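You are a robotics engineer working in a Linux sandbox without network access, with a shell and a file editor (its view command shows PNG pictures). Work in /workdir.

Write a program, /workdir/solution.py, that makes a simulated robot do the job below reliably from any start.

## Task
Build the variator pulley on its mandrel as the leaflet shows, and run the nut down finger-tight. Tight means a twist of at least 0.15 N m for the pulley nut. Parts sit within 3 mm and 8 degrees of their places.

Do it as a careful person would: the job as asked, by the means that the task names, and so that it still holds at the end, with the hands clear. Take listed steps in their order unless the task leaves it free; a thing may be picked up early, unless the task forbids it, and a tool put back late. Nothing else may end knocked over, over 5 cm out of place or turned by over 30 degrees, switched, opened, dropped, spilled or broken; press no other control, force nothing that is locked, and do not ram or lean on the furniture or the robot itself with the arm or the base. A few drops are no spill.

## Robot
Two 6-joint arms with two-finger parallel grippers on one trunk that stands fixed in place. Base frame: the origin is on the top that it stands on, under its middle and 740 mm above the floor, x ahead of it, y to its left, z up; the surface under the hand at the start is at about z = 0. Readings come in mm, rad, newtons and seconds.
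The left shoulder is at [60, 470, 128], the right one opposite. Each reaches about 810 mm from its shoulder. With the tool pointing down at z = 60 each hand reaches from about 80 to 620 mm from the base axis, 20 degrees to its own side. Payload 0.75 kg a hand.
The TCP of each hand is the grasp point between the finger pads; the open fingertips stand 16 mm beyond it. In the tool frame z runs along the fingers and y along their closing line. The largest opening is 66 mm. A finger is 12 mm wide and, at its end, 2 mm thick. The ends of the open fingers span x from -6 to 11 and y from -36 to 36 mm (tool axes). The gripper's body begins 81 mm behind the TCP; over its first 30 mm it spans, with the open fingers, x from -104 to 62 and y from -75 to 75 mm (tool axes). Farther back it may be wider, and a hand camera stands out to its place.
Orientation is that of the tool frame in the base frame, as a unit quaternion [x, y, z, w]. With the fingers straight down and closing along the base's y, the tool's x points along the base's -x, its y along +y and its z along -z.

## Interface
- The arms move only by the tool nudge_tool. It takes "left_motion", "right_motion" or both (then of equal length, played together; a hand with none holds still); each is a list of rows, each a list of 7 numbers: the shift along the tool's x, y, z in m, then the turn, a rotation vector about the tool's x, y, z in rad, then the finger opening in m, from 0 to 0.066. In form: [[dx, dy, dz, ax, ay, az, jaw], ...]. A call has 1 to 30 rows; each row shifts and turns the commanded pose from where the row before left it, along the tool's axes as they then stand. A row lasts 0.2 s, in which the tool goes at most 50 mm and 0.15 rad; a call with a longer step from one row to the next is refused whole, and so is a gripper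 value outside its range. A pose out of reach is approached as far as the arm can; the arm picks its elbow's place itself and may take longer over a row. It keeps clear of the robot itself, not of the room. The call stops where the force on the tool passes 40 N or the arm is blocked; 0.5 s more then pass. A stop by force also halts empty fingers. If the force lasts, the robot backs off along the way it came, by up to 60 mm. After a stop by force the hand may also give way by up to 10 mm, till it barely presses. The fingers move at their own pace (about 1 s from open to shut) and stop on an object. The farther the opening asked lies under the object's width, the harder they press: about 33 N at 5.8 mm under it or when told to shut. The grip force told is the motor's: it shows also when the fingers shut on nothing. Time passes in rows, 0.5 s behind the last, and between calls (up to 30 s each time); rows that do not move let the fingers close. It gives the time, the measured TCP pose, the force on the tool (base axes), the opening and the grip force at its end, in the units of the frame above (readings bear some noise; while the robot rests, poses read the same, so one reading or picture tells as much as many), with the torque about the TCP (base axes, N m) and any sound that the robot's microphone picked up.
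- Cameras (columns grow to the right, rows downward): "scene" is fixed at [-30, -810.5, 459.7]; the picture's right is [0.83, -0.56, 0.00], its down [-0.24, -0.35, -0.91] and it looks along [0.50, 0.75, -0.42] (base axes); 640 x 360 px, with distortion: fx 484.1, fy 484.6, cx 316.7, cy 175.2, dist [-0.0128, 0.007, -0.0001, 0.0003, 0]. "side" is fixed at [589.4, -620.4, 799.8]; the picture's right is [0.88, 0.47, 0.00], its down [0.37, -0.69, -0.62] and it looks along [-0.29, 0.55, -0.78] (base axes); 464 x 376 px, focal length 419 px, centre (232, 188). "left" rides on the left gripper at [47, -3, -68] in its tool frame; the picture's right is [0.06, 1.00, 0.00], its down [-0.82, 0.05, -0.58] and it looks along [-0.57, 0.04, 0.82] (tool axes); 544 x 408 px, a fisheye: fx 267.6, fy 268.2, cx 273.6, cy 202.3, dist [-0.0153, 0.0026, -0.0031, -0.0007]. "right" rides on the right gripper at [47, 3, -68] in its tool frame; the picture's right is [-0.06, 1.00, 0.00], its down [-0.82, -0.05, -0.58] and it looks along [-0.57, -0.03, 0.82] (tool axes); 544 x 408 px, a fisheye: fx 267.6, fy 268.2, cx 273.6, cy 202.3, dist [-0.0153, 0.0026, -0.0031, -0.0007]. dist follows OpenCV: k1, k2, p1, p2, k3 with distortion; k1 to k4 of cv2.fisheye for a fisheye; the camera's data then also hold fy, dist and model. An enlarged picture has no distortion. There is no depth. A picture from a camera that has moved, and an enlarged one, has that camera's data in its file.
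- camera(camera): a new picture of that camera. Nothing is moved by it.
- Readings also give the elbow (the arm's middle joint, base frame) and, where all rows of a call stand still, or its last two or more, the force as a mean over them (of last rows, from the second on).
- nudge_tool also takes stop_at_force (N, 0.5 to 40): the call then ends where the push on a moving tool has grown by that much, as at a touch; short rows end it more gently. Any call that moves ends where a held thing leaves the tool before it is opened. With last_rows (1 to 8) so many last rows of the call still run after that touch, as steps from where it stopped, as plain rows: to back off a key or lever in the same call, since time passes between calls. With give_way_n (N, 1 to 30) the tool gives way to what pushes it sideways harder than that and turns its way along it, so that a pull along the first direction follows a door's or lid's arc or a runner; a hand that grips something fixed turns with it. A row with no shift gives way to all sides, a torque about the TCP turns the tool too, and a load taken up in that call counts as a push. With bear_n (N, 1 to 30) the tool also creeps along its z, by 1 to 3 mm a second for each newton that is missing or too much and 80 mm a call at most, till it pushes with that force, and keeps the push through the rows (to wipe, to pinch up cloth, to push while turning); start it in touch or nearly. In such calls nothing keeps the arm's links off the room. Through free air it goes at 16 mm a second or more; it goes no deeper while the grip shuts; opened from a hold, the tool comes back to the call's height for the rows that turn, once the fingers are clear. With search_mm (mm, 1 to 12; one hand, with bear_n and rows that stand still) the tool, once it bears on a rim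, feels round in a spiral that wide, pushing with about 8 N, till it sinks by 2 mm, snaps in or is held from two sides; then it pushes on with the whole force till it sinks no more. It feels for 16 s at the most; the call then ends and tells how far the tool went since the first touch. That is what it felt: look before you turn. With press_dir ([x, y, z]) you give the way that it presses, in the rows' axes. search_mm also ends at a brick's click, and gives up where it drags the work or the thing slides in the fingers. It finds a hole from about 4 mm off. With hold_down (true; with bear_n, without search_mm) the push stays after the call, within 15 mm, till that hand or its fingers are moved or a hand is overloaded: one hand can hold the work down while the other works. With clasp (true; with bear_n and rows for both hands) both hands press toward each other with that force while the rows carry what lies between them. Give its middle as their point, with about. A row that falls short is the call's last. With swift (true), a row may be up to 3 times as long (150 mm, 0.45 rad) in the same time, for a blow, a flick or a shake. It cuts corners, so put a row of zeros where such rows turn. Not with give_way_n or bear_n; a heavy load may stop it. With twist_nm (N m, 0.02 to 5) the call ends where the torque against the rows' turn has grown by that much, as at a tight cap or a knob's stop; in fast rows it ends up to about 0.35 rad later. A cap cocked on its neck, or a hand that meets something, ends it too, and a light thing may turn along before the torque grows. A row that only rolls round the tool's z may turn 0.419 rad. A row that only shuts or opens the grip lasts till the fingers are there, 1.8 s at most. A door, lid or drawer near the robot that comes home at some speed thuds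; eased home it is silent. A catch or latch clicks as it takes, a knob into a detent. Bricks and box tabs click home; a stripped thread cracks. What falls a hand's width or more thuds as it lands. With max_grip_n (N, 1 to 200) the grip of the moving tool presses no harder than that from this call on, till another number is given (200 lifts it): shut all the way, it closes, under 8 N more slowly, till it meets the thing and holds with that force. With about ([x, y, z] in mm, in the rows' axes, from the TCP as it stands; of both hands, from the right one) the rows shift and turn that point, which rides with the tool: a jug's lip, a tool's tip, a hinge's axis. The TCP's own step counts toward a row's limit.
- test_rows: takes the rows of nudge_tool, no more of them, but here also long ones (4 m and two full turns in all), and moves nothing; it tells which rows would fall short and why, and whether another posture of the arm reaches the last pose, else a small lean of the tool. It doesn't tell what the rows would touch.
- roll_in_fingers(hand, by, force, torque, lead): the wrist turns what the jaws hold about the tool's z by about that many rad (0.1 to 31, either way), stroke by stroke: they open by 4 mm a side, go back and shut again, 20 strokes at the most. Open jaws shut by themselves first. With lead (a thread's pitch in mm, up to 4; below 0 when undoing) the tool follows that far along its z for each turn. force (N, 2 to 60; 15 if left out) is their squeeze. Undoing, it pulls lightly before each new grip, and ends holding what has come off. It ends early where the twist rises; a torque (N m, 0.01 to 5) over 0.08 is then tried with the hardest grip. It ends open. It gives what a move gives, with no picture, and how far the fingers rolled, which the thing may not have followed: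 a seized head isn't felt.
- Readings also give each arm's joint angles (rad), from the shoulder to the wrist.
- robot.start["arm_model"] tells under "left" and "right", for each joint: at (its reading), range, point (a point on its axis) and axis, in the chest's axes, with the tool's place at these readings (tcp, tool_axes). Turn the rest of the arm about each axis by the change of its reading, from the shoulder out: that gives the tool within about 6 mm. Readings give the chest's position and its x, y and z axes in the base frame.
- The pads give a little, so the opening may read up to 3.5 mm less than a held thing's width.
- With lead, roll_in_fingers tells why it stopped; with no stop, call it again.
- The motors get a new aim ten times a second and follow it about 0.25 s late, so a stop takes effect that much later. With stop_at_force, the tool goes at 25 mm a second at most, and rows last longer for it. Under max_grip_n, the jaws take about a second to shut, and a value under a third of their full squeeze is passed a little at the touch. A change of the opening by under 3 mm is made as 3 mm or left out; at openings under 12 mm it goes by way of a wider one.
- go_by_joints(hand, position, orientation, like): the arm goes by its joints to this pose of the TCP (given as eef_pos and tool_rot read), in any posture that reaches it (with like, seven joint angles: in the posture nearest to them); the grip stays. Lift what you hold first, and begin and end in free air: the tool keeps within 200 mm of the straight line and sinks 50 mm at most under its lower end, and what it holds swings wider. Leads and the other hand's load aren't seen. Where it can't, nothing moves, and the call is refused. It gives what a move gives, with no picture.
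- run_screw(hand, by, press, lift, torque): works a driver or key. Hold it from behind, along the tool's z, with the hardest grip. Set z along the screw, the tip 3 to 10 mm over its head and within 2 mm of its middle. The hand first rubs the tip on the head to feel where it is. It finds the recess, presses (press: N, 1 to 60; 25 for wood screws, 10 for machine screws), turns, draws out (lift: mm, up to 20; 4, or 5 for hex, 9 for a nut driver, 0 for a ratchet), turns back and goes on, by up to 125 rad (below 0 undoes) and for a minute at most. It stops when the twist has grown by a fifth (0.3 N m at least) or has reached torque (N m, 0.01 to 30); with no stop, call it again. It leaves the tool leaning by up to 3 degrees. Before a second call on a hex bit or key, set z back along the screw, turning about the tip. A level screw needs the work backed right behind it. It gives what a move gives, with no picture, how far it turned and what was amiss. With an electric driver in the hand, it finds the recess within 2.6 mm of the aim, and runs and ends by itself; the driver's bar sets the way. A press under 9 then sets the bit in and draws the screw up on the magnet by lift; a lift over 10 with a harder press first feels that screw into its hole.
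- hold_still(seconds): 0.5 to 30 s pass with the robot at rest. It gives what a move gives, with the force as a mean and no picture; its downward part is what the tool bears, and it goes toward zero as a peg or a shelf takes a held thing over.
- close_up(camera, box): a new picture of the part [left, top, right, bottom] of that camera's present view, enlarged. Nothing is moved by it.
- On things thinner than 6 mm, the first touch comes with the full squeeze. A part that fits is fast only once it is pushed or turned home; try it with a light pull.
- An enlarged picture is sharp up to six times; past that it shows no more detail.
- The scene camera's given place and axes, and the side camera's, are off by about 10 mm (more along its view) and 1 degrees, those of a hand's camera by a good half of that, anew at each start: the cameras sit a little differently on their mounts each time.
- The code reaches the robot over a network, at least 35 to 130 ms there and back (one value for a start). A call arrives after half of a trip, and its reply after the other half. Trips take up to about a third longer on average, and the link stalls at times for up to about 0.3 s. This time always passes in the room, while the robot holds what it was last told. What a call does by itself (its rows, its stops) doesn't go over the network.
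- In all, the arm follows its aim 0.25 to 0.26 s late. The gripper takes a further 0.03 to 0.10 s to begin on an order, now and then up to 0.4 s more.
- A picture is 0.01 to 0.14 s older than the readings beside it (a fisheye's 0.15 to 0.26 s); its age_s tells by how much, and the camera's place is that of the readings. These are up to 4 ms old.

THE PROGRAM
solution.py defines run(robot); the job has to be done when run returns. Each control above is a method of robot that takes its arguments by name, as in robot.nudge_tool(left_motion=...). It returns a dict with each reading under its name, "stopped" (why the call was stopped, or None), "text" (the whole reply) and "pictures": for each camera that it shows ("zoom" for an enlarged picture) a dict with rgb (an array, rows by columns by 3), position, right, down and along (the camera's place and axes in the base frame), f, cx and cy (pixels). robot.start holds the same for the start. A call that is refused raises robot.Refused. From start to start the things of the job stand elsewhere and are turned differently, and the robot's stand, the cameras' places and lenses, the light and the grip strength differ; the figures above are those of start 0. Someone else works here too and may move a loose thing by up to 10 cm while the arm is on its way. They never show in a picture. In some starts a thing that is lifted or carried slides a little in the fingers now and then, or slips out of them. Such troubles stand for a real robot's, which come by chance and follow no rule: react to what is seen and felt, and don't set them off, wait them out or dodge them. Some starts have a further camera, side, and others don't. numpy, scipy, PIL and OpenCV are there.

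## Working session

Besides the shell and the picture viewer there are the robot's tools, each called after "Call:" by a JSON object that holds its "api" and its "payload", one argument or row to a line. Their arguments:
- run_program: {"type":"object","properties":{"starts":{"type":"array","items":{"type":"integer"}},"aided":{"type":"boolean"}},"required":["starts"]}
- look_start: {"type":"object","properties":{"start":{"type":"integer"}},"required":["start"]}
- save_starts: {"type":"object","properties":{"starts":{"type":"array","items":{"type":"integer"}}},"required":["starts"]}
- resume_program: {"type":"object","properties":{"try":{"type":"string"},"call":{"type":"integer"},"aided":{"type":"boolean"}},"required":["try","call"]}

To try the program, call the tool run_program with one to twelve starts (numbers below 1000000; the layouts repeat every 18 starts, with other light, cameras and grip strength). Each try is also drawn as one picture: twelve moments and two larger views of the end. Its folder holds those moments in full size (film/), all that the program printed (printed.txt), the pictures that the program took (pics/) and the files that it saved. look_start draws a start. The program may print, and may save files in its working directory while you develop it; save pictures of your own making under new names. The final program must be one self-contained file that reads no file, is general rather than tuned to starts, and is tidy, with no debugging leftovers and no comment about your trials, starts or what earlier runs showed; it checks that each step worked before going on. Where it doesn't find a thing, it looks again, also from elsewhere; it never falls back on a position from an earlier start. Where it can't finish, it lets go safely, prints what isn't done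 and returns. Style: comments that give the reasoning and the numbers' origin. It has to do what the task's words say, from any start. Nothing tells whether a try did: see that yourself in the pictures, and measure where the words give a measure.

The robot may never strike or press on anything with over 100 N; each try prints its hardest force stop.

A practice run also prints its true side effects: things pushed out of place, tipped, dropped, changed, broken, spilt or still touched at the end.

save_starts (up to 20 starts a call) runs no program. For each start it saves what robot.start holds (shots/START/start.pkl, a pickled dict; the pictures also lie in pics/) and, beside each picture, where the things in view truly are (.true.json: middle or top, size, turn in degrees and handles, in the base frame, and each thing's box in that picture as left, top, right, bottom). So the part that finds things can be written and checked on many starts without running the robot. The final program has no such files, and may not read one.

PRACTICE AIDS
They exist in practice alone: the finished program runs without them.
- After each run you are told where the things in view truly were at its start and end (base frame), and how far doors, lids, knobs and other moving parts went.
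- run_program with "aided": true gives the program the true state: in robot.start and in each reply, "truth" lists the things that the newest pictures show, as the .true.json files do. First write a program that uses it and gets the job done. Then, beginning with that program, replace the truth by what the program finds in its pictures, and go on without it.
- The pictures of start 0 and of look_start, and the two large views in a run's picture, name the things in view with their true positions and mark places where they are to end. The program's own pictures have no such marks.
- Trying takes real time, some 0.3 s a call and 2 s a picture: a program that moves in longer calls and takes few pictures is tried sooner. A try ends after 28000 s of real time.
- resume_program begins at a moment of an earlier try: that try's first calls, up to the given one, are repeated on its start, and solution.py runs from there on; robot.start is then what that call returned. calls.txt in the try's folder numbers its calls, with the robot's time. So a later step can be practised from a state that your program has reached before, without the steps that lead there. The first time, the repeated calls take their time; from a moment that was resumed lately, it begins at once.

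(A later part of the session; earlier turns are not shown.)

```bash
cd /workdir && cat src/g_hand.py && cat src/m_nut.py
```

```text
# --------------------------------------------------------------------------
# A hand: an arm with its fingers and its camera.
# --------------------------------------------------------------------------

DOWN = np.diag([-1.0, 1, -1])      # fingers straight down, the camera on the robot's side
SIGHT = unit((-0.22, 0, 1))        # in the tool: the middle of what the camera sees past the fingers
TOUCH = 8       # N; on the way down, the joints' friction reads as up to 5.5
LOOK_TURNS = np.array([spin(Z, way) @ spin(Y, lean * DEG) @ spin(Z, roll - way) @ DOWN
                       for lean, ways in ((0, 1), (15, 8), (30, 12), (45, 12))
                       for way in np.arange(ways) * 2 * math.pi / ways for roll in np.arange(12) * 30 * DEG])


def fit_held(view, kind, tips, expected):
    """One picture can take a near edge for a far one, so a part counts as moved only if that fits clearly better."""
    firm = fit_edges([Sight(view, kind.shape)], expected, [0.6, 0.6, 0.6, 1.5, 1.5, 1.5], tips,
                     reaches=(12, 8, 5, 3, 2))
    rolls = (0, -8, 8, -16, 16, -24, 24) if kind in (FACE, PLATE) else (0,)
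    guesses = [turned(tips[:3, 1] * a * DEG, tips[:3, 3]) @ expected @ turned(Z * roll * DEG)
               for a in (0, -8, 8, -16, 16, -26, 26) for roll in rolls]
    moved = best_fits(view, kind, guesses, [6, 1.5, 6, 3, 6, 5], 7, frame=tips)[0]
    say('   firm %.2f %.0f  moved %.2f %.0f' % (*firm[1:], *moved[1:]))  # DBG
    return moved if moved.support > 1.1 * firm.support + 4 else firm


class Hand(Arm):
    def __init__(self, robot, side):
        start = robot.start
        tool = pose(start[f'{side}_eef_pos'], Rotation.from_quat(start[f'{side}_tool_rot']).as_matrix())
        self.mount = inv(tool) @ stated_pose(start['pictures'][side])
        self.lens = Lens(start['pictures'][side])
        self.table = np.zeros(3)        # its tints in this camera; the charts tell them
        self.load = self.hold = self.grip = None    # the part in the fingers, its pose in the tool, the grip's number
        self.failures = []      # tool poses at which something went wrong
        self.room = self.other = None
        self.parked = False
        super().__init__(robot, side)

    @property
    def camera(self):
        return self.tool @ self.mount

    def look(self, point=None, radius=None):
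        """A picture of all that the camera sees, or an enlarged one of a ball round a point."""
        if point is None:
            picture = self.robot.camera(camera=self.side)['pictures'][self.side]
        else:
            ball = apply(inv(self.camera), point) + radius * np.vstack([np.eye(3), -np.eye(3)])
            pixels = self.lens.pixels(ball)
            low, high = pixels.min(axis=0), pixels.max(axis=0)
            # Boxes under a sixth of the picture show no more, and wide ones come out too stretched.
            half = np.clip(np.max(high - low) / 2, 46, 150)
            middle = np.clip((low + high) / 2, half, self.lens.size - half)
            box = np.int32(np.round(np.r_[middle - half, middle + half])).tolist()
            picture = self.robot.close_up(camera=self.side, box=box)['pictures']['zoom']
        view = View(picture, self.camera, self.table)
        view.blockers = apply(self.tool, fingers_shape(self.read('grip_width')).triangles)
        return view

    def set_fingers(self, opening):
        self.opening = opening
        self.send([self.aim] * 3)
        return self.read('grip_width')

    def find_fingers(self):
        """Learn how the camera sits on its mount from how the fingers look in it."""
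        sights = []
        for opening in (20, 44):
            shape = fingers_shape(self.set_fingers(opening))
            view = self.look(apply(self.tool, (0, 0, 5)), 40)
            view.camera, view.blockers = self.mount, NOTHING
            sights.append(Sight(view, shape))
        self.opening = FULL_OPENING
        depth = unit(TIP[:3, 3] - view.eye)
        slid = sorted((view.slide(shape, pose(depth * d), 14) for d in range(-12, 13, 2)), key=lambda s: -s[0])
        fit = max((fit_edges(sights, start, [8, 8, 8, 1, 1, 1], expected=np.eye(4), reaches=(12, 8, 5, 3, 2))
                   for _, start in slid[:4]), key=lambda fit: fit.match)
        if fit.match > 0.5:
            self.mount = inv(fit.pose) @ self.mount
        return fit.match

    def upward(self, q, height):
        """The path straight up from some angles till the TCP is that high, or as far as the joints allow."""
        tool = self.chain.forward(q)
        rise = max(height - tool[2, 3], 0)
        path = (self.chain.reaching(raised(tool, h)) for h in np.linspace(0, rise, math.ceil(rise / 20) + 1)[1:])
        return [q, *itertools.takewhile(self.chain.allows, path)]

    def across(self, start, end):
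        """The path by joints between two sets of angles, in steps that fit a row."""
        shift = norm(self.chain.forward(end)[:3, 3] - self.chain.forward(start)[:3, 3])
        return list(np.linspace(start, end, math.ceil(max(shift / 30, np.abs(end - start).max() / 0.11, 1)) + 1))

    def passes(self, path, heights, margin):
        """Whether hand and load keep that far aside of everything, or well above it."""
        tools = raised(np.array([self.chain.forward(q) for q in path]), margin - PASSING)
        if self.load and heights.overlap(tools, apply(self.hold, self.load.kind.corners), margin).max() > 0:
            return False
        return heights.hand_overlap(tools, max(self.opening, self.read('grip_width')), margin).max() <= 0

    def way(self, start, goal, heights):
        """Three legs from some angles to others: up, across as low as is clear, and down. None if there are none."""
        # A hand may have come to rest just inside a wall's margin, so at last its own place goes unchecked.
        for margin, height, first in [*itertools.product((PASSING, ROOMY), range(0, 340, 15), [0]),
                                      *itertools.product([ROOMY], (200, 260, 320), [1])]:
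            up, down = self.upward(start, height), self.upward(goal, height)[::-1]
            middle = self.across(up[-1], down[0])
            if self.chain.allows(np.array(middle[1:]), 0.3).all() and self.passes(middle[first:], heights, margin):
                return [up[1:], middle[1:], down[1:]]
        return None

    @property
    def parking(self):
        """In front of the arm's own shoulder, out of the other hand's way."""
        return pose(self.chain.shoulder * (1, 1, 0) + (240, 0, 270), DOWN)

    def park(self):
        self.route(self.parking)
        self.parked = True

    def travel(self, tool):
        if not self.other.parked:
            self.other.park()
        self.parked = False
        self.route(tool)

    def route(self, tool):
        goal, heights = self.chain.reaching(tool), self.room.heights(self.load)
        legs = self.way(self.q, goal, heights)
        if not legs:
            by = self.chain.reaching(self.parking)
            there, onward = self.way(self.q, by, heights), self.way(by, goal, heights)
            if not (there and onward):
                raise Setback('there is no clear way')
            legs = there + onward
        legs = [leg for leg in legs if leg]
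        for leg in legs:
            self.drive(leg, rest=2 * (leg is legs[-1]), learn=leg is legs[-1])
            if norm(self.tool[:3, 3] - self.chain.forward(leg[-1])[:3, 3]) > 15:
                raise Setback(f'the {self.side} hand fell short')

    def drive(self, path, **options):
        if not self.follow(path, **options):
            raise Setback(f"the {self.side} hand was stopped: {self.reply['stopped'] or 'out of reach'}")

    def move(self, tool):
        """Go straight to a pose close by."""
        start, step = self.tool, difference(tool, self.tool)
        count = math.ceil(max(norm(step[:3]) / 12, norm(step[3:]) / 0.06, 1))
        self.drive([self.chain.reaching(displaced(start, step * (i + 1) / count)) for i in range(count)], rest=1)

    def height_over(self, tool):
        return self.tool[2, 3] - tool[2, 3]

    def creep(self, tool, tolerance):
        """Come down to just above a pose in ever shorter steps, each of which mends the last one's error."""
        for attempt in range(3):
            if attempt:
                self.move(raised(tool, 10))
            for _ in range(8):
                height, aside = self.height_over(tool), norm((self.tool - tool)[:2, 3])
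                say('   creep %.1f %.2f' % (height, aside), self.read('contact_force'))  # DBG
                if height < 1.2 or (height < 4 and aside < tolerance):
                    break
                self.move(raised(tool, max(0.5 * height - 1, 0)))
                if self.read('contact_force')[2] > TOUCH + 2:
                    say('   BUMP', height, self.height_over(tool), self.read('contact_force'), self.q)  # DBG
                    raise Setback('something is in the way')
            if aside < 1.6 * tolerance:
                return

    def sink(self, tool, beyond):
        """Go down to a pose, and a little beyond, without feedback, so that what is met can guide the hand.

        The arm gives by 1 mm for 1.5 N. A step that falls short under a greater force than its
        friction has met something. Tells how high over the pose it ends.
        """
        aim = height = self.height_over(tool)
        last = None
        while height > 1 - beyond and height - aim < 12:
            step = np.clip(aim + beyond, 1.5, 5)
            aim -= step
            q = self.chain.reaching(raised(tool, aim))
            self.drive([q], learn=False, start=last)
            last, before, height = q, height, self.height_over(tool)
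            say('   sink %.1f' % aim, (self.tool - tool)[:3, 3], self.read('contact_force'))  # DBG
            if before - height < 0.6 * step and self.read('contact_force')[2] > TOUCH - 2 * (aim < 0.1 - beyond):
                break
        return height

    def slide(self, tool, shifts):
        """Go through some shifts from a pose, without feedback."""
        self.drive([self.chain.reaching(pose(shift) @ tool) for shift in shifts], learn=False)
        say('   wiggle', (self.tool - tool)[:3, 3], self.read('contact_force'))  # DBG

    def rub(self, tool, shifts):
        """Move sideways, by these shifts from a pose, under a light push on what the hand has met."""
        self.slide(raised(tool, self.height_over(tool) - 3), shifts)

    def close_on(self, tool, width, wider=0):
        """Come down round something that wide, and shut the fingers on it."""
        opening = self.opening
        self.creep(raised(tool, 4), 0.9)
        if self.sink(tool, 0) > 2.6:        # half of what the fingers get hold of on a hub
            raise Setback('the fingers met something')
        self.set_fingers(0)
        say('  grip', self.read('grip_width'), self.read('finger_force'), (self.tool - tool)[:3, 3])  # DBG
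        if not -5 < self.read('grip_width') - width < 1.5 + wider:      # the pads give by up to 3.5 mm
            self.set_fingers(opening)
            raise Setback('the fingers missed it')

    @contextlib.contextmanager
    def gripping(self, tool, width):
        """Hold something that stays on the mandrel, and let go of it whatever happens."""
        opening = self.opening
        self.close_on(tool, width)
        try:
            yield
        finally:
            stopped = self.reply['stopped']
            self.set_fingers(opening)
            if stopped:
                self.resynchronise()

    def rise(self, height):
        """Lift the open hand. Where a finger still touched a part, the robot takes that for a loss and stops once."""
        above = raised(self.tool, height)
        try:
            self.move(above)
        except Setback:
            self.resynchronise()
            self.move(above)

    def inspect_load(self, either_way=False):
        """See how the part lies in the fingers: as it was taken, or slid along them, tipped or rolled between them."""
        kind, tips, expected = self.load.kind, self.tool @ pose(TIP[:3, 3]), self.tool @ self.hold
        view = self.look(apply(expected, kind.middle), kind.radius + 8)
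        dump_hold(view, self, kind, tips, expected)  # DBG
        fit = fit_held(view, kind, tips, expected)
        if either_way:      # its front may have been taken for its back, which shows from this near
            other = fit_held(view, kind, tips, expected @ turned(Z * math.pi))
            say('  HALF' if other.support > fit.support + 15 else '  half', round(fit.support), round(other.support))  # DBG
            fit = other if other.support > fit.support + 15 else fit
        hold = inv(self.tool) @ kind.equivalent(fit.pose, expected)
        say('  hold', round(fit.match, 2), round(fit.support), difference(hold, self.hold) / [1, 1, 1, DEG, DEG, DEG], self.read('grip_width'))  # DBG
        keep('hold', view, [(kind.shape, fit.pose)])  # DBG
        if fit.match > 0.5:
            self.hold = hold
        return fit.match > 0.5

    def would_see(self, tool, points):
        """The share of some points that the camera would see from a pose, past the fingers and their load."""
        camera = tool @ self.mount
        hiding = np.concatenate([fingers_shape(self.read('grip_width')).triangles,
                                 apply(self.hold, self.load.kind.shape.triangles)])
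        rays = points - camera[:3, 3]
        free = first_hit(camera[:3, 3], unit(rays), apply(tool, hiding)) > np.linalg.norm(rays, axis=1)
        return np.mean(free & self.lens.shows(self.lens.pixels(apply(inv(camera), points)), 12))

    def viewpoints(self, point, distance, without=None):
        """Poses from which the camera sees a point from so far, and how awkward each is."""
        sights = LOOK_TURNS @ SIGHT
        tools = pose(point - distance * sights - LOOK_TURNS @ self.mount[:3, 3], LOOK_TURNS)
        heights = self.room.heights(without)
        line = self.mount[:3, 3] + np.arange(0, distance - 45, 6)[:, None] * SIGHT
        free = np.maximum(heights.hand_overlap(tools, FULL_OPENING, 2 * PASSING),
                          heights.overlap(tools, line, ROOMY)) <= 0
        return tools, np.where(free, self.chain.strain(tools), np.inf), sights


# --------------------------------------------------------------------------
# Running the nut down, in strokes of the hand's last joint.
# --------------------------------------------------------------------------

PITCH = 1.25            # of the M12 fine thread
STROKE = 240 * DEG      # four flats; it fits the joint's range wherever the flats stand
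SEATED_TWIST = 0.12     # N m that end a fast stroke; the twist rises by as much again before the hand stands
TIGHT_TWIST = 0.27      # N m over the joint's friction: well above the 0.15 asked, as it is read to about 0.05
LEAST_TWIST = 0.18      # will do where a weak grip is pried open before that
LOOSE_GRIP = 30         # mm; the fingers pass the nut's corners by 4 mm a side


class NutRunner:
    def __init__(self, hands, stack):
        self.hands, self.stack = hands, stack
        self.hand = self.tool = None
        self.frictions = [0.05]     # the torque that is read at the end of free strokes
        self.stage, self.twist = self.run_down, 0.0

    @property
    def nut(self):
        return self.stack.room.built(NUT)[0]

    @property
    def gap(self):
        """Between the nut and the washer."""
        return self.nut.in_frame[2, 3] - TIGHT_Z

    def measure(self, hand):
        """See how high the nut stands and where its flats are."""
        steps = [upright(Z * z, a * DEG) for z in (0, -2, 2) for a in (0, -20, 20)]
        fit = self.stack.inspect(self.stack.look(hand), self.nut, [0.4, 0.4, 3, 1, 1, 15], steps)
        say('  NUT', round(fit.match, 2), round(fit.support), round(self.gap, 2), fit.pose[:3, 3] - Z * TIGHT_Z, difference(fit.pose, self.nut.in_frame)[3:] / DEG)  # DBG
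        if fit.match < 0.55:
            raise Setback('it cannot be made out')
        self.stack.put(self.nut, self.nut.seat, upright(Z * fit.pose[2, 3], heading(fit.pose[:, 0])))

    def on_flats(self, hand, roll):
        """The tool's pose on the pair of flats for which the last joint is nearest to that angle."""
        return min(self.nut.pose @ NUT.symmetries @ NUT.grips[0],
                   key=lambda tool: abs(hand.chain.reaching(tool)[ROLL] - roll))

    @contextlib.contextmanager
    def gripped(self, roll):
        """Hold the nut with the last joint near that angle, and keep track of how far it is turned."""
        hand = self.hand = min(self.hands, key=lambda hand: (hand.chain.strain(raised(self.on_flats(hand, 0), 10)),
                                                             norm(self.nut.middle - hand.chain.shoulder)))
        hand.opening = LOOSE_GRIP
        hand.travel(raised(self.on_flats(hand, roll), 26))
        self.measure(hand)
        tool = self.on_flats(hand, roll)
        with hand.gripping(tool, NUT.widths[0]):
            self.tool, before = raised(tool, hand.height_over(tool)), hand.q[ROLL]
            yield hand
            angle = hand.q[ROLL] - before
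            drop = min(PITCH * angle / (2 * math.pi), max(self.gap, 0))
            self.stack.put(self.nut, self.nut.seat, self.nut.in_frame @ upright(-Z * drop, -angle))

    def turn(self, angles, push=0, **options):
        """Take the hand along the thread, clockwise by these angles from where it took hold."""
        path = [raised(turned(-Z * a, self.nut.middle) @ self.tool, -push - PITCH * a / (2 * math.pi)) for a in angles]
        free = self.hand.follow([self.hand.chain.reaching(tool) for tool in path], learn=False, **options)
        say('  turn', round(angles[-1] / DEG), round(difference(self.tool, self.hand.tool)[5] / DEG), (self.hand.reply['stopped'] or '')[:70], (self.hand.tool - path[-1])[:3, 3], self.hand.read('grip_width'), self.hand.read('contact_force'), self.hand.read('wrist_torque'))  # DBG
        return free

    def run_down(self):
        """One fast stroke; at half the speed when the nut is about to seat."""
        with self.gripped(-STROKE / 2) as hand:
            stroke = STROKE if self.gap > 1.2 else STROKE / 2
            push = 3 * (self.gap > THREAD_Z - TIGHT_Z - 1.5)        # 3 mm, some 5 N, start the thread
            if self.turn(np.linspace(0, stroke, 31)[1:], push, twist_nm=SEATED_TWIST):
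                self.frictions.append(hand.read('wrist_torque')[2])
            else:
                self.stage = self.tighten

    def tighten(self):
        """Turn on in small steps till the twist is there, or till the flats begin to pry the fingers open."""
        with self.gripped(-STROKE / 4) as hand:
            width, friction, twists = hand.read('grip_width'), np.clip(np.median(self.frictions), 0, 0.15), [0, 0]
            for angle in np.arange(4, 90, 4) * DEG:
                if not self.turn([angle], rest=3):
                    break
                twists.append(hand.read('wrist_torque')[2] - friction)
                if np.mean(twists[-2:]) > TIGHT_TWIST or hand.read('grip_width') > width + 0.5:
                    break
        self.twist = np.convolve(twists, [0.5, 0.5]).max()
        say('  TWIST', round(self.twist, 2), friction, round(self.gap, 2))  # DBG
        if self.twist > LEAST_TWIST:
            self.stage = self.back_off if self.gap > 1.5 else None
        elif self.twist < SEATED_TWIST:
            self.stage = self.run_down

    def back_off(self):
        """The nut binds before it is down: undo a stroke, to start afresh."""
        with self.gripped(STROKE / 2):
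            self.turn(np.linspace(0, -STROKE, 31)[1:], twist_nm=2 * TIGHT_TWIST)
        self.stage = self.run_down
```

```bash
cd /workdir && cat src/k_stack.py && cat f2.py && cat f3.py && cat f4.py && cat mk.sh show.sh final.py head.txt
```

```text
# --------------------------------------------------------------------------
# The pulley on its mandrel.
# --------------------------------------------------------------------------

class Seat:
    """A place in the stack's frame, and how far above it a part that comes down first meets something."""

    def __init__(self, kind, placement, entry):
        self.kind, self.pose, self.entry = kind, placement, entry


PLATE_Z = SEAT_Z + BUSH_HEIGHT
WASHER_Z = PLATE_Z + PLATE_HEIGHT
TIGHT_Z = WASHER_Z + WASHER_HEIGHT      # the nut's foot when it is run down
THREAD_Z = 98.2                         # and when it rests on the start of the thread
MOST_OFFSET = 2 * DEG                   # between notch and rib: 1.3 mm, which a guide's tapered ends can make up
DRAWN_YAW = -88.5 * DEG                 # of a rib in the leaflet, less the 1.5 degrees that the nut drags it round
MOST_ASKEW = 2.5 * DEG                  # 1.6 mm at the guides, about half of what is allowed
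SEATS = ([Seat(BUSH, pose(Z * SEAT_Z), TIP_Z - SEAT_Z), Seat(FACE, pose(Z * SEAT_Z), BUSH_HEIGHT)]
         # A roller lies across its channel, at the inner end of the slope.
         + [Seat(ROLLER, turned(Z * a * DEG) @ pose((26.8, 0, SEAT_Z + 23.4), spin(X, 90 * DEG)), 9)
            for a in range(30, 360, 60)]
         + [Seat(PLATE, pose(Z * PLATE_Z), TIP_Z - PLATE_Z)]
         + [Seat(GUIDE, turned(Z * a * DEG) @ pose((37.1, 0, SEAT_Z + 25.5)), 12.5) for a in range(0, 360, 120)]
         + [Seat(WASHER, pose(Z * WASHER_Z), TIP_Z - WASHER_Z), Seat(NUT, pose(Z * THREAD_Z), TIP_Z - THREAD_Z)])


class Stack:
    """Its frame stands at the mandrel's foot, with x toward a rib of the sliding face."""

    def __init__(self, room):
        self.room = room
        self.frame = room.mandrel.pose @ turned(Z * DRAWN_YAW)

    @property
    def askew(self):
        """How far the pulley is turned from the way the leaflet draws it."""
        return wrap(heading((inv(self.room.mandrel.pose) @ self.frame)[:, 0]) - DRAWN_YAW, 120 * DEG)

    @property
    def middle(self):
        return apply(self.frame, Z * 70)

    def distance(self, point):
        return norm((point - self.middle)[:2])

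    def empty_seats(self, kind=None):
        return [seat for seat in SEATS
                if kind in (None, seat.kind) and all(part.seat is not seat for part in self.room.parts)]

    def model(self, without=None):
        """Rollers, guides and the nut have play, so they only hide things; their edges would mislead."""
        shape = Shape().add(POST, np.eye(4))
        for part in self.room.built():
            if part is not without:
                shape.add(part.kind.shape, part.in_frame, edges=part.kind not in (ROLLER, GUIDE, NUT))
        return Kind('stack', 1, shape, [Z], 3)

    def put(self, part, seat, in_frame):
        part.seat, part.in_frame, part.pose = seat, in_frame, self.frame @ in_frame

    def look(self, hand):
        return hand.look(self.middle, 62)

    def locate(self, view, height, hiding=NOTHING):
        """Set the frame by a picture, so that it is right at that height for the hand that took it."""
        turns = (0, -5, 5, -10, 10, -20, 20) if self.room.built(FACE) else (0,)
        point, model = apply(self.frame, Z * height), self.model()
        fit = best_fits(view, model, [self.frame @ turned(Z * a * DEG) for a in turns],
                        [10, 10, 5, 0.4, 0.4, 6], 12, hiding, keep=len(turns), frame=pose(point))[0]
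        say('  stack', round(fit.match, 2), round(fit.support), apply(fit.pose, Z * height) - point, difference(fit.pose, self.frame)[3:] / DEG)  # DBG
        keep('stack', view, [(model.shape, fit.pose)])  # DBG
        if fit.match < 0.5:
            raise Setback('the mandrel does not look as it should')
        self.frame = upright(apply(fit.pose, Z * height) - Z * height, heading(fit.pose[:, 0]))
        self.room.mandrel.pose[:3, 3] = self.frame[:3, 3]
        for part in self.room.built():
            part.pose = self.frame @ part.in_frame

    def inspect(self, view, part, spread, steps=(np.eye(4),)):
        """Fit a part against the rest, from where it should be or such steps off it. The pose is told in the frame."""
        dump('inspect', view, self, part)  # DBG
        self.locate(view, part.middle[2])
        hiding = apply(self.frame, self.model(without=part).shape.triangles)
        scale = view.scale(part.middle)
        fit = max((fit_edges([Sight(view, part.kind.shape, hiding)], part.pose @ step, spread, pose(part.middle),
                             reaches=(2.5 * scale, 1.7 * scale, scale, 3, 2)) for step in steps),
                  key=lambda fit: fit.match)
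        keep('seated', view, [(part.kind.shape, fit.pose), (self.model(without=part).shape, self.frame)])  # DBG
        # An empty channel or notch has much the same edges as a full one, but not its colour.
        coloured = view.coloured(part.kind, fit.pose, hiding)
        say('   colour', round(coloured, 2))  # DBG
        fit = fit._replace(match=fit.match * (coloured > LEAST_COLOUR))
        return fit._replace(pose=inv(self.frame) @ part.kind.equivalent(fit.pose, part.pose))

    def confirms(self, view, part):
        """Whether a picture shows a part in its seat.

        One picture tells little about depth. The post or a rib holds a part sideways, so
        what is off is taken to be its height; only a roller could be off sideways instead.
        """
        kind, seat = part.kind, part.seat.pose
        fit = self.inspect(view, part, [1.5, 1.5, 0.2, 1.5, 1.5, 2] if kind is ROLLER else [0.4, 0.4, 3, 3, 3, 4])
        there = kind.equivalent(fit.pose, seat)
        shift, tilt = kind.mismatch(there, seat)[0], angle_between(there[:3, 2], seat[:3, 2])
        say('  SEATED', kind.name, round(fit.match, 2), round(fit.support), round(shift, 1), round(tilt / DEG, 1), difference(there, seat) / [1, 1, 1, DEG, DEG, DEG])  # DBG
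        good = fit.match > 0.63 and fit.support > 45 and shift < 3.2 and tilt < 7 * DEG
        if good and kind in (PLATE, NUT):
            self.put(part, part.seat, upright(seat[:3, 3], heading(there[:, 0])))
        if good and kind is PLATE:
            self.check_ribs(view, part)
        return good

    def check_ribs(self, view, plate):
        """The plate counts as loose, to be put on anew, unless its notches stand over the ribs."""
        face, hiding = self.room.built(FACE)[0], np.concatenate([plate.triangles, apply(self.frame, POST.triangles)])
        fit = max((fit_edges([Sight(view, FACE.shape, hiding)], face.pose @ turned(Z * a * DEG),
                             [0.3, 0.3, 0.3, 0.1, 0.1, 2], pose(face.middle), reaches=(6, 4, 3, 2))
                   for a in range(-8, 9, 2)), key=lambda fit: fit.support)
        self.frame = self.frame @ turned(Z * heading((inv(face.pose) @ fit.pose)[:, 0]))
        plate.in_frame = inv(self.frame) @ plate.pose
        say('  RIBS', round(fit.match, 2), round(heading(plate.in_frame[:, 0]) / DEG, 1))  # DBG
        if abs(heading(plate.in_frame[:, 0])) > MOST_OFFSET:
            plate.seat = None

    def adopt(self, view, kind):
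        """Take in a missing part if a picture shows it in an empty seat."""
        for seat in self.empty_seats(kind):
            part = Part(kind, self.frame @ seat.pose)
            self.put(part, seat, seat.pose)
            self.room.parts.append(part)
            with contextlib.suppress(Setback):
                if self.confirms(view, part):
                    return True
            self.room.parts.remove(part)
        return False

    def perches(self, kind):
        """Where a part may have come to rest on the pulley: caught on the post, or lying on top."""
        ring = apply(self.frame, [polar(33, a * DEG) for a in range(30, 360, 60)])
        seat = self.empty_seats(kind)[0]
        foot = seat.pose[2, 3]
        levels = np.arange(foot, foot + seat.entry + 4, 8)
        on_post = [] if kind in (ROLLER, GUIDE) else apply(self.frame, Z * levels[:, None])
        return [*on_post, *(ring + Z * self.room.heights().under(ring)[:, None])]
from p1 import *
def say(*a): pass
def mk(s,h,room):
    st=pickle.load(open(f'shots/{s}/start.pkl','rb'))
    H2=Hand.__new__(Hand); H2.side=h.side; H2.chain=h.chain
    tool=pose(st[f'{h.side}_eef_pos'],Rotation.from_quat(st[f'{h.side}_tool_rot']).as_matrix())
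    H2.mount=inv(tool)@stated_pose(st['pictures'][h.side]); H2.lens=Lens(st['pictures'][h.side]); H2.room=room; H2.failures=[]; H2.parked=False
    H2.pic=st['pictures'][h.side]
    return H2
def choose(hand,stack,room,hover,height,worth,asides,levels,backs=(0,-12,12,-24,24)):
    tip=apply(stack.frame,np.vstack([hexagon(9,z) for z in levels]))
    back,aside=unit(np.cross(Z,hover[:3,1])),unit(hover[:3,1]*(1,1,0))
    shifts=[back*b+aside*a for b in backs for a in asides]
    tools=pose(np.array(shifts))@hover
    free=hand.chain.allows(np.array([hand.chain.reaching(t) for t in tools]),2)
    heights=room.heights(hand.load)
    free&=heights.hand_overlap(tools,hand.read('grip_width'),2*ROOMY)<=0
    free&=heights.overlap(tools,apply(hand.hold,hand.load.kind.corners),2*ROOMY)<=0
    see=[hand.would_see(hand.chain.forward(hand.chain.reaching(t)),tip) for t in tools]
    cost=[norm(s)-worth*v+2*worth*(not ok) for s,v,ok in zip(shifts,see,free)]
    i=np.argmin(cost); t=hand.chain.forward(hand.chain.reaching(tools[i]))
    v=View(hand.pic,t@hand.mount,np.zeros(3)); v.blockers=apply(t,fingers_shape(hand.read('grip_width')).triangles)
    p,_=v.edge_samples(stack.model().shape,stack.frame,apply(t@hand.hold,hand.load.kind.shape.triangles))
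    return '%3d %.2f %3d%s'%(norm(shifts[i]),see[i],len(p),'' if free[i] else '!')
A0=(0,-40,40,-70,70,-100,100);A1=A0+(-130,130)
for s in range(18):
    hands,room=world(s); stack=Stack(room); hands=[mk(s,h,room) for h in hands]
    stack.put(room.loose(BUSH)[0],SEATS[0],SEATS[0].pose)
    part=room.loose(FACE)[0]; seat=SEATS[1]
    plan=Plan(hands,room,part,stack.frame@seat.pose,seat.entry); D=plan.direct
    for k in np.argsort(D.ravel())[[0,1,5]]:
        hi,g=np.unravel_index(k,D.shape); hand=hands[hi]
        hand.load,hand.hold,hand.grip=part,inv(FACE.grips[g]),g; hand.reply={f'{hand.side}_grip_width':33.8}
        goal,fin=plan.destination(hand,False)
        if not fin: continue
        hover=raised(goal@inv(hand.hold),TIP_Z+16-SEAT_Z)
        print(s,hand.side[0],g,'|',choose(hand,stack,room,hover,77.4,150,A0,[TIP_Z]),'|',choose(hand,stack,room,hover,77.4,400,A0,[TIP_Z,77.4]),'|',choose(hand,stack,room,hover,77.4,400,A1,[TIP_Z,77.4]),flush=True)
import pickle,sys,numpy as np
np.set_printoptions(precision=1,suppress=True,linewidth=220)
L=pickle.load(open(sys.argv[1]+'/arm.pkl','rb'))
print(len(L))
# find window with many single-step learn moves
a,b=int(sys.argv[2]),int(sys.argv[3])
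for i,(side,before,aimb,aims,path,after,done,learn,rest,F,load,edge,trim) in list(enumerate(L))[a:b]:
    k=[1,2,4]
    print(i,side[0],len(path),'L' if learn else '-',rest,'want',(path[-1]-before)[k]*1000,'daim',(aims[-1]-aimb)[k]*1000,'got',(after-before)[k]*1000,'err',(after-path[-1])[k]*1000,'aim-q',(aims[-1]-after)[k]*1000,'trim',trim[k]*1000,'q',np.round(after[[1,2]],2).tolist(),F)
import pickle,glob,numpy as np
for f in sorted(glob.glob('runs/05[5-7]*/arm.pkl')):
    L=pickle.load(open(f,'rb')); T=np.array([l[-1] for l in L]); m=np.abs(T).max(axis=1)
    i=np.flatnonzero(m>0.0299)
    print(f.split('/')[1],len(L),'>15: %d  >22: %d sat: %d'%((m>.015).sum(),(m>.022).sum(),len(i)),i[:1],(np.abs(T).max(axis=0)*1000).round())
#!/bin/bash
cd /workdir; cat src/[a-y]_*.py "$@" > solution.py
#!/bin/bash
# summary of a run: setbacks and endings
for d in /workdir/runs/$1_start*; do echo "$(basename $d): $(grep -h 'SETBACK\|DONE\|INJECT\|turn.* back' $d/out.txt | cut -c1-90 | uniq -c | sed 's/  */ /g; s/SETBACK //' | tr '\n' ';')"; done
import glob,ast,re,sys
text=open('head.txt').read()+''.join(open(f).read() for f in sorted(glob.glob('src/[a-y]_*.py')))
text=''.join(l for l in text.splitlines(True) if not l.rstrip().endswith('# DBG'))
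out=sys.argv[1]
open(out,'w').write(text)
tree=ast.parse(text)
# unused names
names=[n.id for n in ast.walk(tree) if isinstance(n,ast.Name) and isinstance(n.ctx,ast.Load)]+[n.attr for n in ast.walk(tree) if isinstance(n,ast.Attribute) and isinstance(n.ctx,ast.Load)]
import builtins
top=set()
for n in tree.body:
    if isinstance(n,(ast.Import,ast.ImportFrom)): top|={(a.asname or a.name) for a in n.names}
    elif isinstance(n,(ast.FunctionDef,ast.ClassDef)): top.add(n.name)
    elif isinstance(n,ast.Assign): top|={x.id for t in n.targets for x in ast.walk(t) if isinstance(x,ast.Name)}
print('unused top',[t for t in top if t not in names])
for c in tree.body:
    if isinstance(c,ast.ClassDef):
        print_=[f.name for f in c.body if isinstance(f,ast.FunctionDef) and f.name not in names and not f.name.startswith('__')]
        if print_: print('unused methods',c.name,print_)
print('unused attrs',{n.attr for n in ast.walk(tree) if isinstance(n,ast.Attribute) and isinstance(n.ctx,ast.Store)}-set(names))
for f in ast.walk(tree):
    if isinstance(f,ast.FunctionDef):
        st={n.id for n in ast.walk(f) if isinstance(n,ast.Name) and isinstance(n.ctx,ast.Store)}|{a.arg for a in ast.walk(f) if isinstance(a,ast.arg)}
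        ld={n.id for n in ast.walk(f) if isinstance(n,ast.Name) and isinstance(n.ctx,ast.Load)}
        if st-ld-{'_','self'}: print('unused in',f.name,st-ld-{'_','self'})
import symtable
def walk(t):
    for s in t.get_symbols():
        if s.is_global() and s.is_referenced() and s.get_name() not in top and not hasattr(builtins,s.get_name()): print('UNDEFINED',s.get_name(),t.get_name())
    for c in t.get_children(): walk(c)
walk(symtable.symtable(text,'s','exec'))
L=text.splitlines(); print(len(L),'lines; over 130:',[(i+1,len(l)) for i,l in enumerate(L) if len(l)>130], 'over 120:',sum(len(l)>120 for l in L))
print([l for l in L if re.search(r'open\(|pickle|DBG|say\(|truth',l)])
"""Build the variator pulley on its mandrel as the leaflet shows, and run the nut down finger-tight.

The order is the leaflet's: bush, sliding face, six rollers, ramp plate, three slide guides,
washer, nut.

The arms are soft and their readings are millimetres and degrees off, while the parts fit to
about a millimetre. So every step rests on the hand's own camera, in which the fingers, the
held part and its goal are all measured by fitting the edges of their known shapes:

1. Both hands chart the table, calibrate their joints on the mandrel and identify each part.
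2. For each seat a grip is planned that is clear both where the part lies and where it goes;
   if there is none, the part is set down on the way and taken anew.
3. A part is looked at before it is taken, in the fingers, and in its seat. What has moved,
   slid, dropped or stuck is looked for and tried again.
4. The nut is run down in strokes, and tightened till the twist is read and the gap is seen shut.
"""
```

```bash
cd /workdir && OMP_NUM_THREADS=1 python f4.py; grep -n "^HOVER\|^LARGE\|^PASSING\|^ROOMY\|^TIGHT\b\|^SNUG\|HOVER *=" src/*.py; cat ed.py
```

```text
055_start2018 528 >15: 132  >22: 108 sat: 88 [402] [10. 30. 30. 14. 30. 12.]
055_start2019 529 >15: 84  >22: 49 sat: 10 [420] [14. 19. 30. 10. 22. 17.]
055_start2021 451 >15: 22  >22: 0 sat: 0 [] [ 6. 14. 18. 14. 15. 16.]
055_start2022 148 >15: 3  >22: 0 sat: 0 [] [10. 12. 19.  6. 12. 11.]
055_start2024 480 >15: 8  >22: 1 sat: 0 [] [15.  8. 13.  7. 11. 23.]
055_start2025 555 >15: 96  >22: 61 sat: 18 [487] [ 9. 21. 30. 18. 24. 15.]
056_start3009 516 >15: 77  >22: 30 sat: 16 [404] [ 9. 23. 30. 14. 18. 21.]
056_start3017 509 >15: 25  >22: 0 sat: 0 [] [ 9. 11. 19.  8. 15. 10.]
057_start3006 497 >15: 32  >22: 0 sat: 0 [] [10. 12. 21.  9. 21. 18.]
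057_start3007 584 >15: 28  >22: 1 sat: 0 [] [11. 12. 22. 20. 17. 16.]
057_start3008 605 >15: 208  >22: 183 sat: 165 [342] [10. 30. 30. 13. 30. 12.]
057_start3010 439 >15: 26  >22: 0 sat: 0 [] [16. 13. 19.  9. 19. 18.]
057_start3011 477 >15: 27  >22: 0 sat: 0 [] [ 7.  9. 18.  8. 21.  9.]
057_start3013 555 >15: 7  >22: 2 sat: 0 [] [ 8.  9. 16. 17. 12. 24.]
057_start3014 488 >15: 0  >22: 0 sat: 0 [] [ 8.  8. 14.  6. 13. 12.]
057_start3015 584 >15: 100  >22: 14 sat: 0 [] [ 9. 13. 26. 16. 22. 25.]
057_start3019 490 >15: 15  >22: 0 sat: 0 [] [10. 16. 20. 11. 18. 12.]
057_start3020 547 >15: 33  >22: 16 sat: 0 [] [ 7. 11. 29. 10. 15. 10.]
057_start3021 535 >15: 91  >22: 7 sat: 0 [] [ 8. 18. 29. 10. 16. 10.]
057_start3023 470 >15: 15  >22: 0 sat: 0 [] [12. 15. 21.  9. 12. 20.]
src/f_room.py:8:TIGHT, ROOMY, PASSING = 1, 4, 14    # mm round the fingers: least, liked, and on the move
src/j_lookout.py:10:LARGE, SMALL = (FACE, PLATE), (BUSH, GUIDE, WASHER, NUT)
src/l_plan.py:8:SNUG = 4            # mm by which the fingers open wider than the part where room is short
src/l_plan.py:10:HOVER = 25          # mm above a part, or above its place, at which the hand stops to look
import sys
def sub(f,a,b,n=1):
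    p='/workdir/src/'+f+('' if f.endswith('.py') else '.py'); s=open(p).read()
    assert s.count(a)>=1, (f,'missing',a[:60])
    assert n==0 or s.count(a)==n, (f,s.count(a),a[:60])
    open(p,'w').write(s.replace(a,b))
```

```bash
cd /workdir && cat src/d_kin.py && cat src/l_plan.py
```

```text
# --------------------------------------------------------------------------
# The arm's geometry: a two-link arm on a turntable, with a ball wrist.
# --------------------------------------------------------------------------

BASE, SHOULDER, ELBOW, FOREARM, WRIST, ROLL = range(6)
MOVING = [0, 1, 3, 4, 5, 6]               # the readings list seven joints; the third is fixed
LEAST_BEND = 0.36   # rad; a straighter elbow's friction reads as a force near the robot's 40 N stop
BASE_LIMIT = 1.338  # rad; turned farther, the robot finds that the arm would meet its body
ELBOW_LIMIT = 595   # in y; a wall runs along the table's left end, an arm's width beyond that
LIMIT_MARGIN = np.array([0.012, 0.1, 0.1, 0.2, 0.1, 0.2])


class Chain:
    """Kinematics of one arm. Angles count the same way for both; the left one's readings are mirrored."""

    def __init__(self, start, side):
        model = start['arm_model'][side]
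        points = np.array(model['point'])[MOVING]
        mirror = np.sign(model['axis'][0][2])
        self.signs = np.array([mirror, 1, 1, mirror, 1, mirror])
        self.limits = np.array(model['range'])[MOVING]
        self.limits[BASE] = -BASE_LIMIT, BASE_LIMIT
        self.limits[WRIST, 0] = 0       # a straight wrist can't follow sideways steps
        self.offsets = np.zeros(6)      # true joint angles less their readings
        self.shoulder = points[SHOULDER] + start['chest position']
        base, shoulder = (np.array(model['at'])[MOVING] * self.signs)[:2]
        self.upper = (spin(Z, base) @ spin(Y, shoulder)).T @ (points[ELBOW] - points[SHOULDER]) * (1, 0, 1)
        self.straight = math.atan2(self.upper[0], self.upper[2])    # the elbow's angle when it is straight
        self.lower = norm(points[WRIST] - points[ELBOW])
        self.hand = norm(model['tcp'] - points[WRIST])

    def links(self, q):
        """The tool's pose, and a point on each joint's axis and that axis."""
        table = spin(Z, q[BASE])
        elbow = self.shoulder + table @ spin(Y, q[SHOULDER]) @ self.upper
        forearm = table @ spin(Y, q[SHOULDER] + q[ELBOW]) @ spin(Z, q[FOREARM])
        wrist = elbow + self.lower * forearm[:, 2]
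        tool = forearm @ spin(Y, q[WRIST]) @ spin(Z, q[ROLL])
        return (pose(wrist + self.hand * tool[:, 2], tool),
                np.array([self.shoulder, self.shoulder, elbow, wrist, wrist, wrist]),
                np.array([Z, table[:, 1], table[:, 1], forearm[:, 2], forearm[:, 1], tool[:, 2]]))

    def forward(self, q):
        return self.links(q)[0]

    def jacobian(self, q):
        tool, points, axes = self.links(q)
        return tool, np.vstack([np.cross(axes, tool[:3, 3] - points).T, axes.T])

    def inverse(self, tools):
        """Joint angles with the elbow up, for a pose or a stack of them; nan where out of reach."""
        x, y, z = np.moveaxis(tools[..., :3, 3] - self.hand * tools[..., :3, 2] - self.shoulder, -1, 0)
        upper = norm(self.upper)
        cosine = (x * x + y * y + z * z - upper ** 2 - self.lower ** 2) / (2 * upper * self.lower)
        base, bend = np.arctan2(y, x), np.arccos(np.where(abs(cosine) <= 1, cosine, np.nan))
        shoulder = (np.arctan2(np.hypot(x, y), z) - self.straight
                    - np.arctan2(self.lower * np.sin(bend), upper + self.lower * np.cos(bend)))
        elbow = bend + self.straight
        m = spin(Y, -shoulder - elbow) @ spin(Z, -base) @ tools[..., :3, :3]
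        return np.stack([base, shoulder, elbow, np.arctan2(m[..., 1, 2], m[..., 0, 2]),
                         np.arccos(np.clip(m[..., 2, 2], -1, 1)), np.arctan2(m[..., 2, 1], -m[..., 2, 0])], axis=-1)

    def reaching(self, tool):
        """Joint angles that put the TCP there, leaning the tool outward if the arm is too short otherwise."""
        upper = norm(self.upper)
        longest = math.sqrt(upper ** 2 + self.lower ** 2 + 2 * upper * self.lower * math.cos(LEAST_BEND))
        out = tool[:3, 3] - self.shoulder
        cosine = (out @ out + self.hand ** 2 - longest ** 2) / (2 * norm(out) * self.hand)
        lean = angle_between(tool[:3, 2], out) - math.acos(np.clip(cosine, -1, 1))
        if lean > 0:
            tool = turned(unit(np.cross(tool[:3, 2], out)) * lean, tool[:3, 3]) @ tool
        return self.inverse(tool)

    def allows(self, q, margins=1):
        read, room = q - self.offsets, margins * LIMIT_MARGIN
        elbow = self.shoulder[1] + self.upper[2] * np.sin(q[..., SHOULDER]) * np.sin(q[..., BASE])
        return (np.all((read > self.limits[:, 0] + room) & (read < self.limits[:, 1] - room), axis=-1)
                & (elbow < ELBOW_LIMIT - 10 * margins))

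    def strain(self, tools):
        """How awkward poses are: 0 for an easy one with the fingers straight down, inf if out of reach."""
        q = self.inverse(tools)
        bend = q[..., ELBOW] - self.straight
        lean = np.arccos(np.clip(-tools[..., 2, 2], -1, 1))
        strain = (lean / (30 * DEG)) ** 2 + (np.maximum(0.9 - bend, 0) / 0.3) ** 2 + (q[..., ROLL] / 3) ** 4
        return np.where(self.allows(q, 2.2) & (bend > LEAST_BEND + 0.08), strain, np.inf)


# --------------------------------------------------------------------------
# Choosing hand and grip. Where no grip does for both picking up and building
# in, the part is set down on the way, to change hands or to be turned.
# --------------------------------------------------------------------------

SNUG = 4            # mm by which the fingers open wider than the part where room is short
SLACK = 2           # mm that the fingers may come to rest higher than planned
HOVER = 25          # mm above a part, or above its place, at which the hand stops to look
CROWDED = 105       # mm from the mandrel, within which the sliding face may stand in the fingers' way
STOP_COST = 4.0     # setting a part down is worth as much as leaning the hand by 60 degrees once
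SEAT_WEIGHT = 3     # building in is finer work than picking up

# Where no grip has room, the fingers come askew, round their own line or leaning sideways, and open
# wider; and the gripper's body may come closer to things by some leeway.
Skew = collections.namedtuple('Skew', 'turn wider leeway cost')
SQUARE = Skew(np.eye(4), 0, 0, 0)
SKEWS = [Skew(turned(X * lean * DEG, TIP[:3, 3]) @ turned(TIP[:3, 2] * yaw * DEG, TIP[:3, 3]),
              round(abs(lean) / 5 + min(abs(yaw), 25) / 5), 4, 2 + abs(lean) / 5 + abs(yaw) / 15)
         for lean in (0, -15, 15) for yaw in (0, -15, 15, -30, 30)]

# A part that no grip reaches is drawn in with the ramp plate, held on edge as a scraper.
SCRAPE = 80         # mm by which it is drawn
BLADE = np.array([polar(r, a * DEG) + Z * z for r in range(23, 45, 3) for a in range(0, 360, 4) for z in (0, 4)])
SCRAPER_GRIPS = np.flatnonzero(PLATE.grips[:, 2, 0] > math.sin(29 * DEG))    # with the rim far out on the camera's side
SCRAPER_LEANS = spin(Y, -np.arange(50, 86, 2) * DEG) @ DOWN
# Where the rim's lowest point may go: behind the part and beside it.
# Off its middle the rim is higher, so those places come last.
RIM_PLACES = sorted(itertools.product((26, 23, 20), range(-28, 29, 2), [ROOMY]), key=lambda place: abs(place[1]))

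# The cost of the whole way, the part's pose to go by, and the number of the grip.
Pick = collections.namedtuple('Pick', 'cost plan hand placement grip skew')


class Plan:
    def __init__(self, hands, room, part, seat, entry):
        self.hands, self.room, self.part, self.kind, self.seat, self.entry = hands, room, part, part.kind, seat, entry
        self.heights = room.heights(part)

    def efforts(self, hand, places, grips, widths, rise=0, leeway=0):
        """Cost of holding the part at each place, in each of its like poses, with each grip."""
        tools = places[:, None, None] @ self.kind.symmetries[:, None] @ grips
        cost = np.full(tools.shape[:3], np.inf)
        sane = (tools[..., 2, 2] < -0.45) & (abs(tools[..., 2, 1]) < 0.3)    # from above, closing about level
        cost[sane] = np.maximum(hand.chain.strain(tools[sane]), hand.chain.strain(raised(tools[sane], rise + 6)))
        # Higher up the hand may lean where the arm is too short, but no joint may come to its end.
        hover = hand.chain.inverse(raised(tools[sane], max(rise + 20, HOVER + self.kind.radius)))
        cost[sane] += np.where(hand.chain.allows(hover) | np.isnan(hover[:, ELBOW]), 0, np.inf)
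        for width in set(widths):
            free = np.isfinite(cost) & (widths == width)
            if free.any():
                tight = self.heights.hand_overlap(tools[free], width + SNUG, TIGHT, leeway)
                roomy = self.heights.hand_overlap(tools[free], width + self.kind.spare, ROOMY)
                cost[free] += np.where(tight <= SLACK, 0.3 * tight.clip(0) + 0.06 * roomy.clip(0, 10), np.inf)
        for failed in hand.failures:
            cost += 3.0 * ((np.linalg.norm(tools[..., :3, 3] - failed[:3, 3], axis=-1) < 20)
                           & (np.sum(tools[..., :3, :3] * failed[:3, :3], axis=(-1, -2)) > 1 + 2 * math.cos(25 * DEG)))
        return cost

    def for_all_grips(self, places, rise=0, skew=SQUARE):
        grips, widths = self.kind.grips @ skew.turn, self.kind.widths + skew.wider
        return np.array([self.efforts(hand, places, grips, widths, rise, skew.leeway) for hand in self.hands])

    def direct(self):
        """Cost of building the part in, by hand and grip."""
        cost = SEAT_WEIGHT * self.for_all_grips(self.seat[None], self.entry).min(axis=(1, 2))
        cost[:, self.kind.final:] = np.inf
        return cost

    def room_at(self, points):
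        """How much bare table the part would have round it at some points."""
        clear = cv2.distanceTransform(np.uint8(self.heights.maps[0] < 1), cv2.DIST_L2, 5)
        return clear[cells_of(points)] - self.kind.radius

    def free_spots(self):
        """Places on the bare table, the best first; closest together where both hands reach."""
        grid = np.array(list(itertools.product(range(130, 480, 10), range(-340, 341, 10), [0])))
        room = self.room_at(grid)
        room[np.linalg.norm(grid - self.room.mandrel.pose[:3, 3], axis=1) < CROWDED] = 0
        reach = np.max([np.linalg.norm(grid - hand.chain.shoulder, axis=1) for hand in self.hands], axis=0)
        spots = []
        for i in np.argsort(reach - 2 * np.minimum(room, 40)):
            if room[i] > 8 and all(norm(grid[i] - spot) > 45 + 0.4 * abs(spot[1]) for spot in spots):
                spots.append(grid[i])
        return spots

    def stops(self):
        """Poses on the table, what it costs from each of them on, and what it costs on from each hand and grip."""
        kind = self.kind
        places = np.concatenate([np.zeros((0, 4, 4))] + [kind.resting(up, spot, 30 * DEG) for spot in self.free_spots()
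                                                         for up in kind.rests[:kind.steady]])
        there, onward = self.for_all_grips(places).min(axis=2), self.direct
        for _ in range(4):
            values = STOP_COST + (there + onward[:, None]).min(axis=(0, 2))
            onward = np.minimum(onward, (there + values[:, None]).min(axis=1, initial=np.inf))
        return places, values, onward

    def first_grip(self, indirect, skew=SQUARE):
        """The cheapest way to begin, straight to the seat or by way of the table."""
        cost = (self.for_all_grips(self.part.pose[None], skew=skew)[:, 0]
                + (self.stops[2] if indirect else self.direct)[:, None])
        cost += np.array([0.3 * hand.parked for hand in self.hands])[:, None, None]
        hand, same, grip = np.unravel_index(cost.argmin(), cost.shape)
        return Pick(cost.min() + skew.cost, self, self.hands[hand],
                    self.part.pose @ self.kind.symmetries[same], grip, skew)

    def grip_as(self, hand, grips):
        """The cheapest way for one hand to take the part with one of some grips."""
        cost = self.efforts(hand, self.part.pose[None], self.kind.grips[grips], self.kind.widths[grips], self.entry)[0]
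        same, grip = np.unravel_index(cost.argmin(), cost.shape)
        return Pick(cost.min(), self, hand, self.part.pose @ self.kind.symmetries[same], grips[grip], SQUARE)

    def is_stranded(self):
        """Whether the part is beyond all grips of both hands."""
        return all(self.for_all_grips(self.part.pose[None], skew=skew).min() == np.inf for skew in SKEWS)

    def scraping(self, hand, hold):
        """A tool pose that sets the held plate's rim down behind the part, and shifts that draw it toward the wrist."""
        blade, fingers = apply(hold, BLADE), finger_points(round(PLATE.widths[0]))
        foot, with_part = self.part.middle * (1, 1, 0), self.room.heights(hand.load)

        def clear(tools, heights):
            return max(heights.overlap(tools, points, margin).max()
                       for points, margin in ((blade, 2 * TIGHT), (fingers, ROOMY), (BODY, TIGHT))) <= 0

        turns = spin(Z, np.arange(0, 360, 2) * DEG)
        ways = -turns[:, None, :, 0] * np.arange(0, SCRAPE, 2.5)[:, None]
        room, inward = self.room_at(foot + ways), unit(hand.parking[:3, 3] * (1, 0.5, 0) - foot)
        good = (ways[:, -1] @ inward > SCRAPE / 2) & (room.min(axis=1) >= min(room[0, 0] - 4, 10))
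        turns, ways = turns[good], ways[good]
        on_rim = pose([-lean @ blade[np.argmin(blade @ lean[2])] for lean in SCRAPER_LEANS], SCRAPER_LEANS)
        for place in RIM_PLACES:
            tools = (pose(foot, turns) @ pose(place))[:, None] @ on_rim
            for turn, lean in zip(*np.nonzero(hand.chain.allows(hand.chain.inverse(tools), 0.5))):
                tool = tools[turn, lean]
                if clear(tool[None], with_part) and clear(pose(ways[turn]) @ tool, self.heights):
                    say('  scrape', place, tool[:3, 3], 'az %.0f lean %.0f' % (heading(tool[:, 2]) / DEG, angle_between(tool[:3, 2], -Z) / DEG), hand.chain.inverse(tool) - hand.chain.offsets)  # DBG
                    # The rim needs no margin toward the table, and the box round the camera has 4 mm to spare there.
                    return raised(tool, 1 - ROOMY), ways[turn]
        raise Setback(f'a {self.kind.name} is out of reach')

    def as_held(self, hand, places, rise=0):
        """Cost of taking the part, as it is really held, to each place in each of its like poses."""
        return self.efforts(hand, places, inv(hand.hold)[None], self.kind.widths[[hand.grip]], rise)[..., 0]

    def best_stop(self, hand, values):
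        """The cost and the pose of the best place to set the held part down, given the cost on from each."""
        places = self.stops[0]
        cost = self.as_held(hand, places) + np.reshape(values, (-1, 1))
        if cost.min(initial=np.inf) == np.inf:
            return np.inf, None
        stop, same = np.unravel_index(cost.argmin(), cost.shape)
        return cost.min(), places[stop] @ self.kind.symmetries[same]

    def any_stop(self, hand):
        """Somewhere to put the held part; if it can't be stood on a face, then as it hangs."""
        cost, place = self.best_stop(hand, 0)
        if cost < np.inf:
            return place
        place = hand.tool @ hand.hold
        corners = apply(place, self.kind.corners)
        places = pose(self.free_spots() - np.r_[corners[:, :2].mean(axis=0), corners[:, 2].min()]) @ place
        return places[np.argmin(self.as_held(hand, places)[:, 0].clip(0, 99) + 0.3 * np.arange(len(places)))]

    def destination(self, hand, regrip):
        """Where to take the held part, and whether that is its seat."""
        cost = SEAT_WEIGHT * self.as_held(hand, self.seat[None], self.entry)[0]
        if regrip or hand.grip >= self.kind.final:
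            cost += np.inf
        if cost.min() > STOP_COST:
            by_stop, place = self.best_stop(hand, self.stops[1])
            if by_stop < cost.min():
                return place, False
        if cost.min() == np.inf:
            return self.any_stop(hand), False
        return self.seat @ self.kind.symmetries[cost.argmin()], True
```

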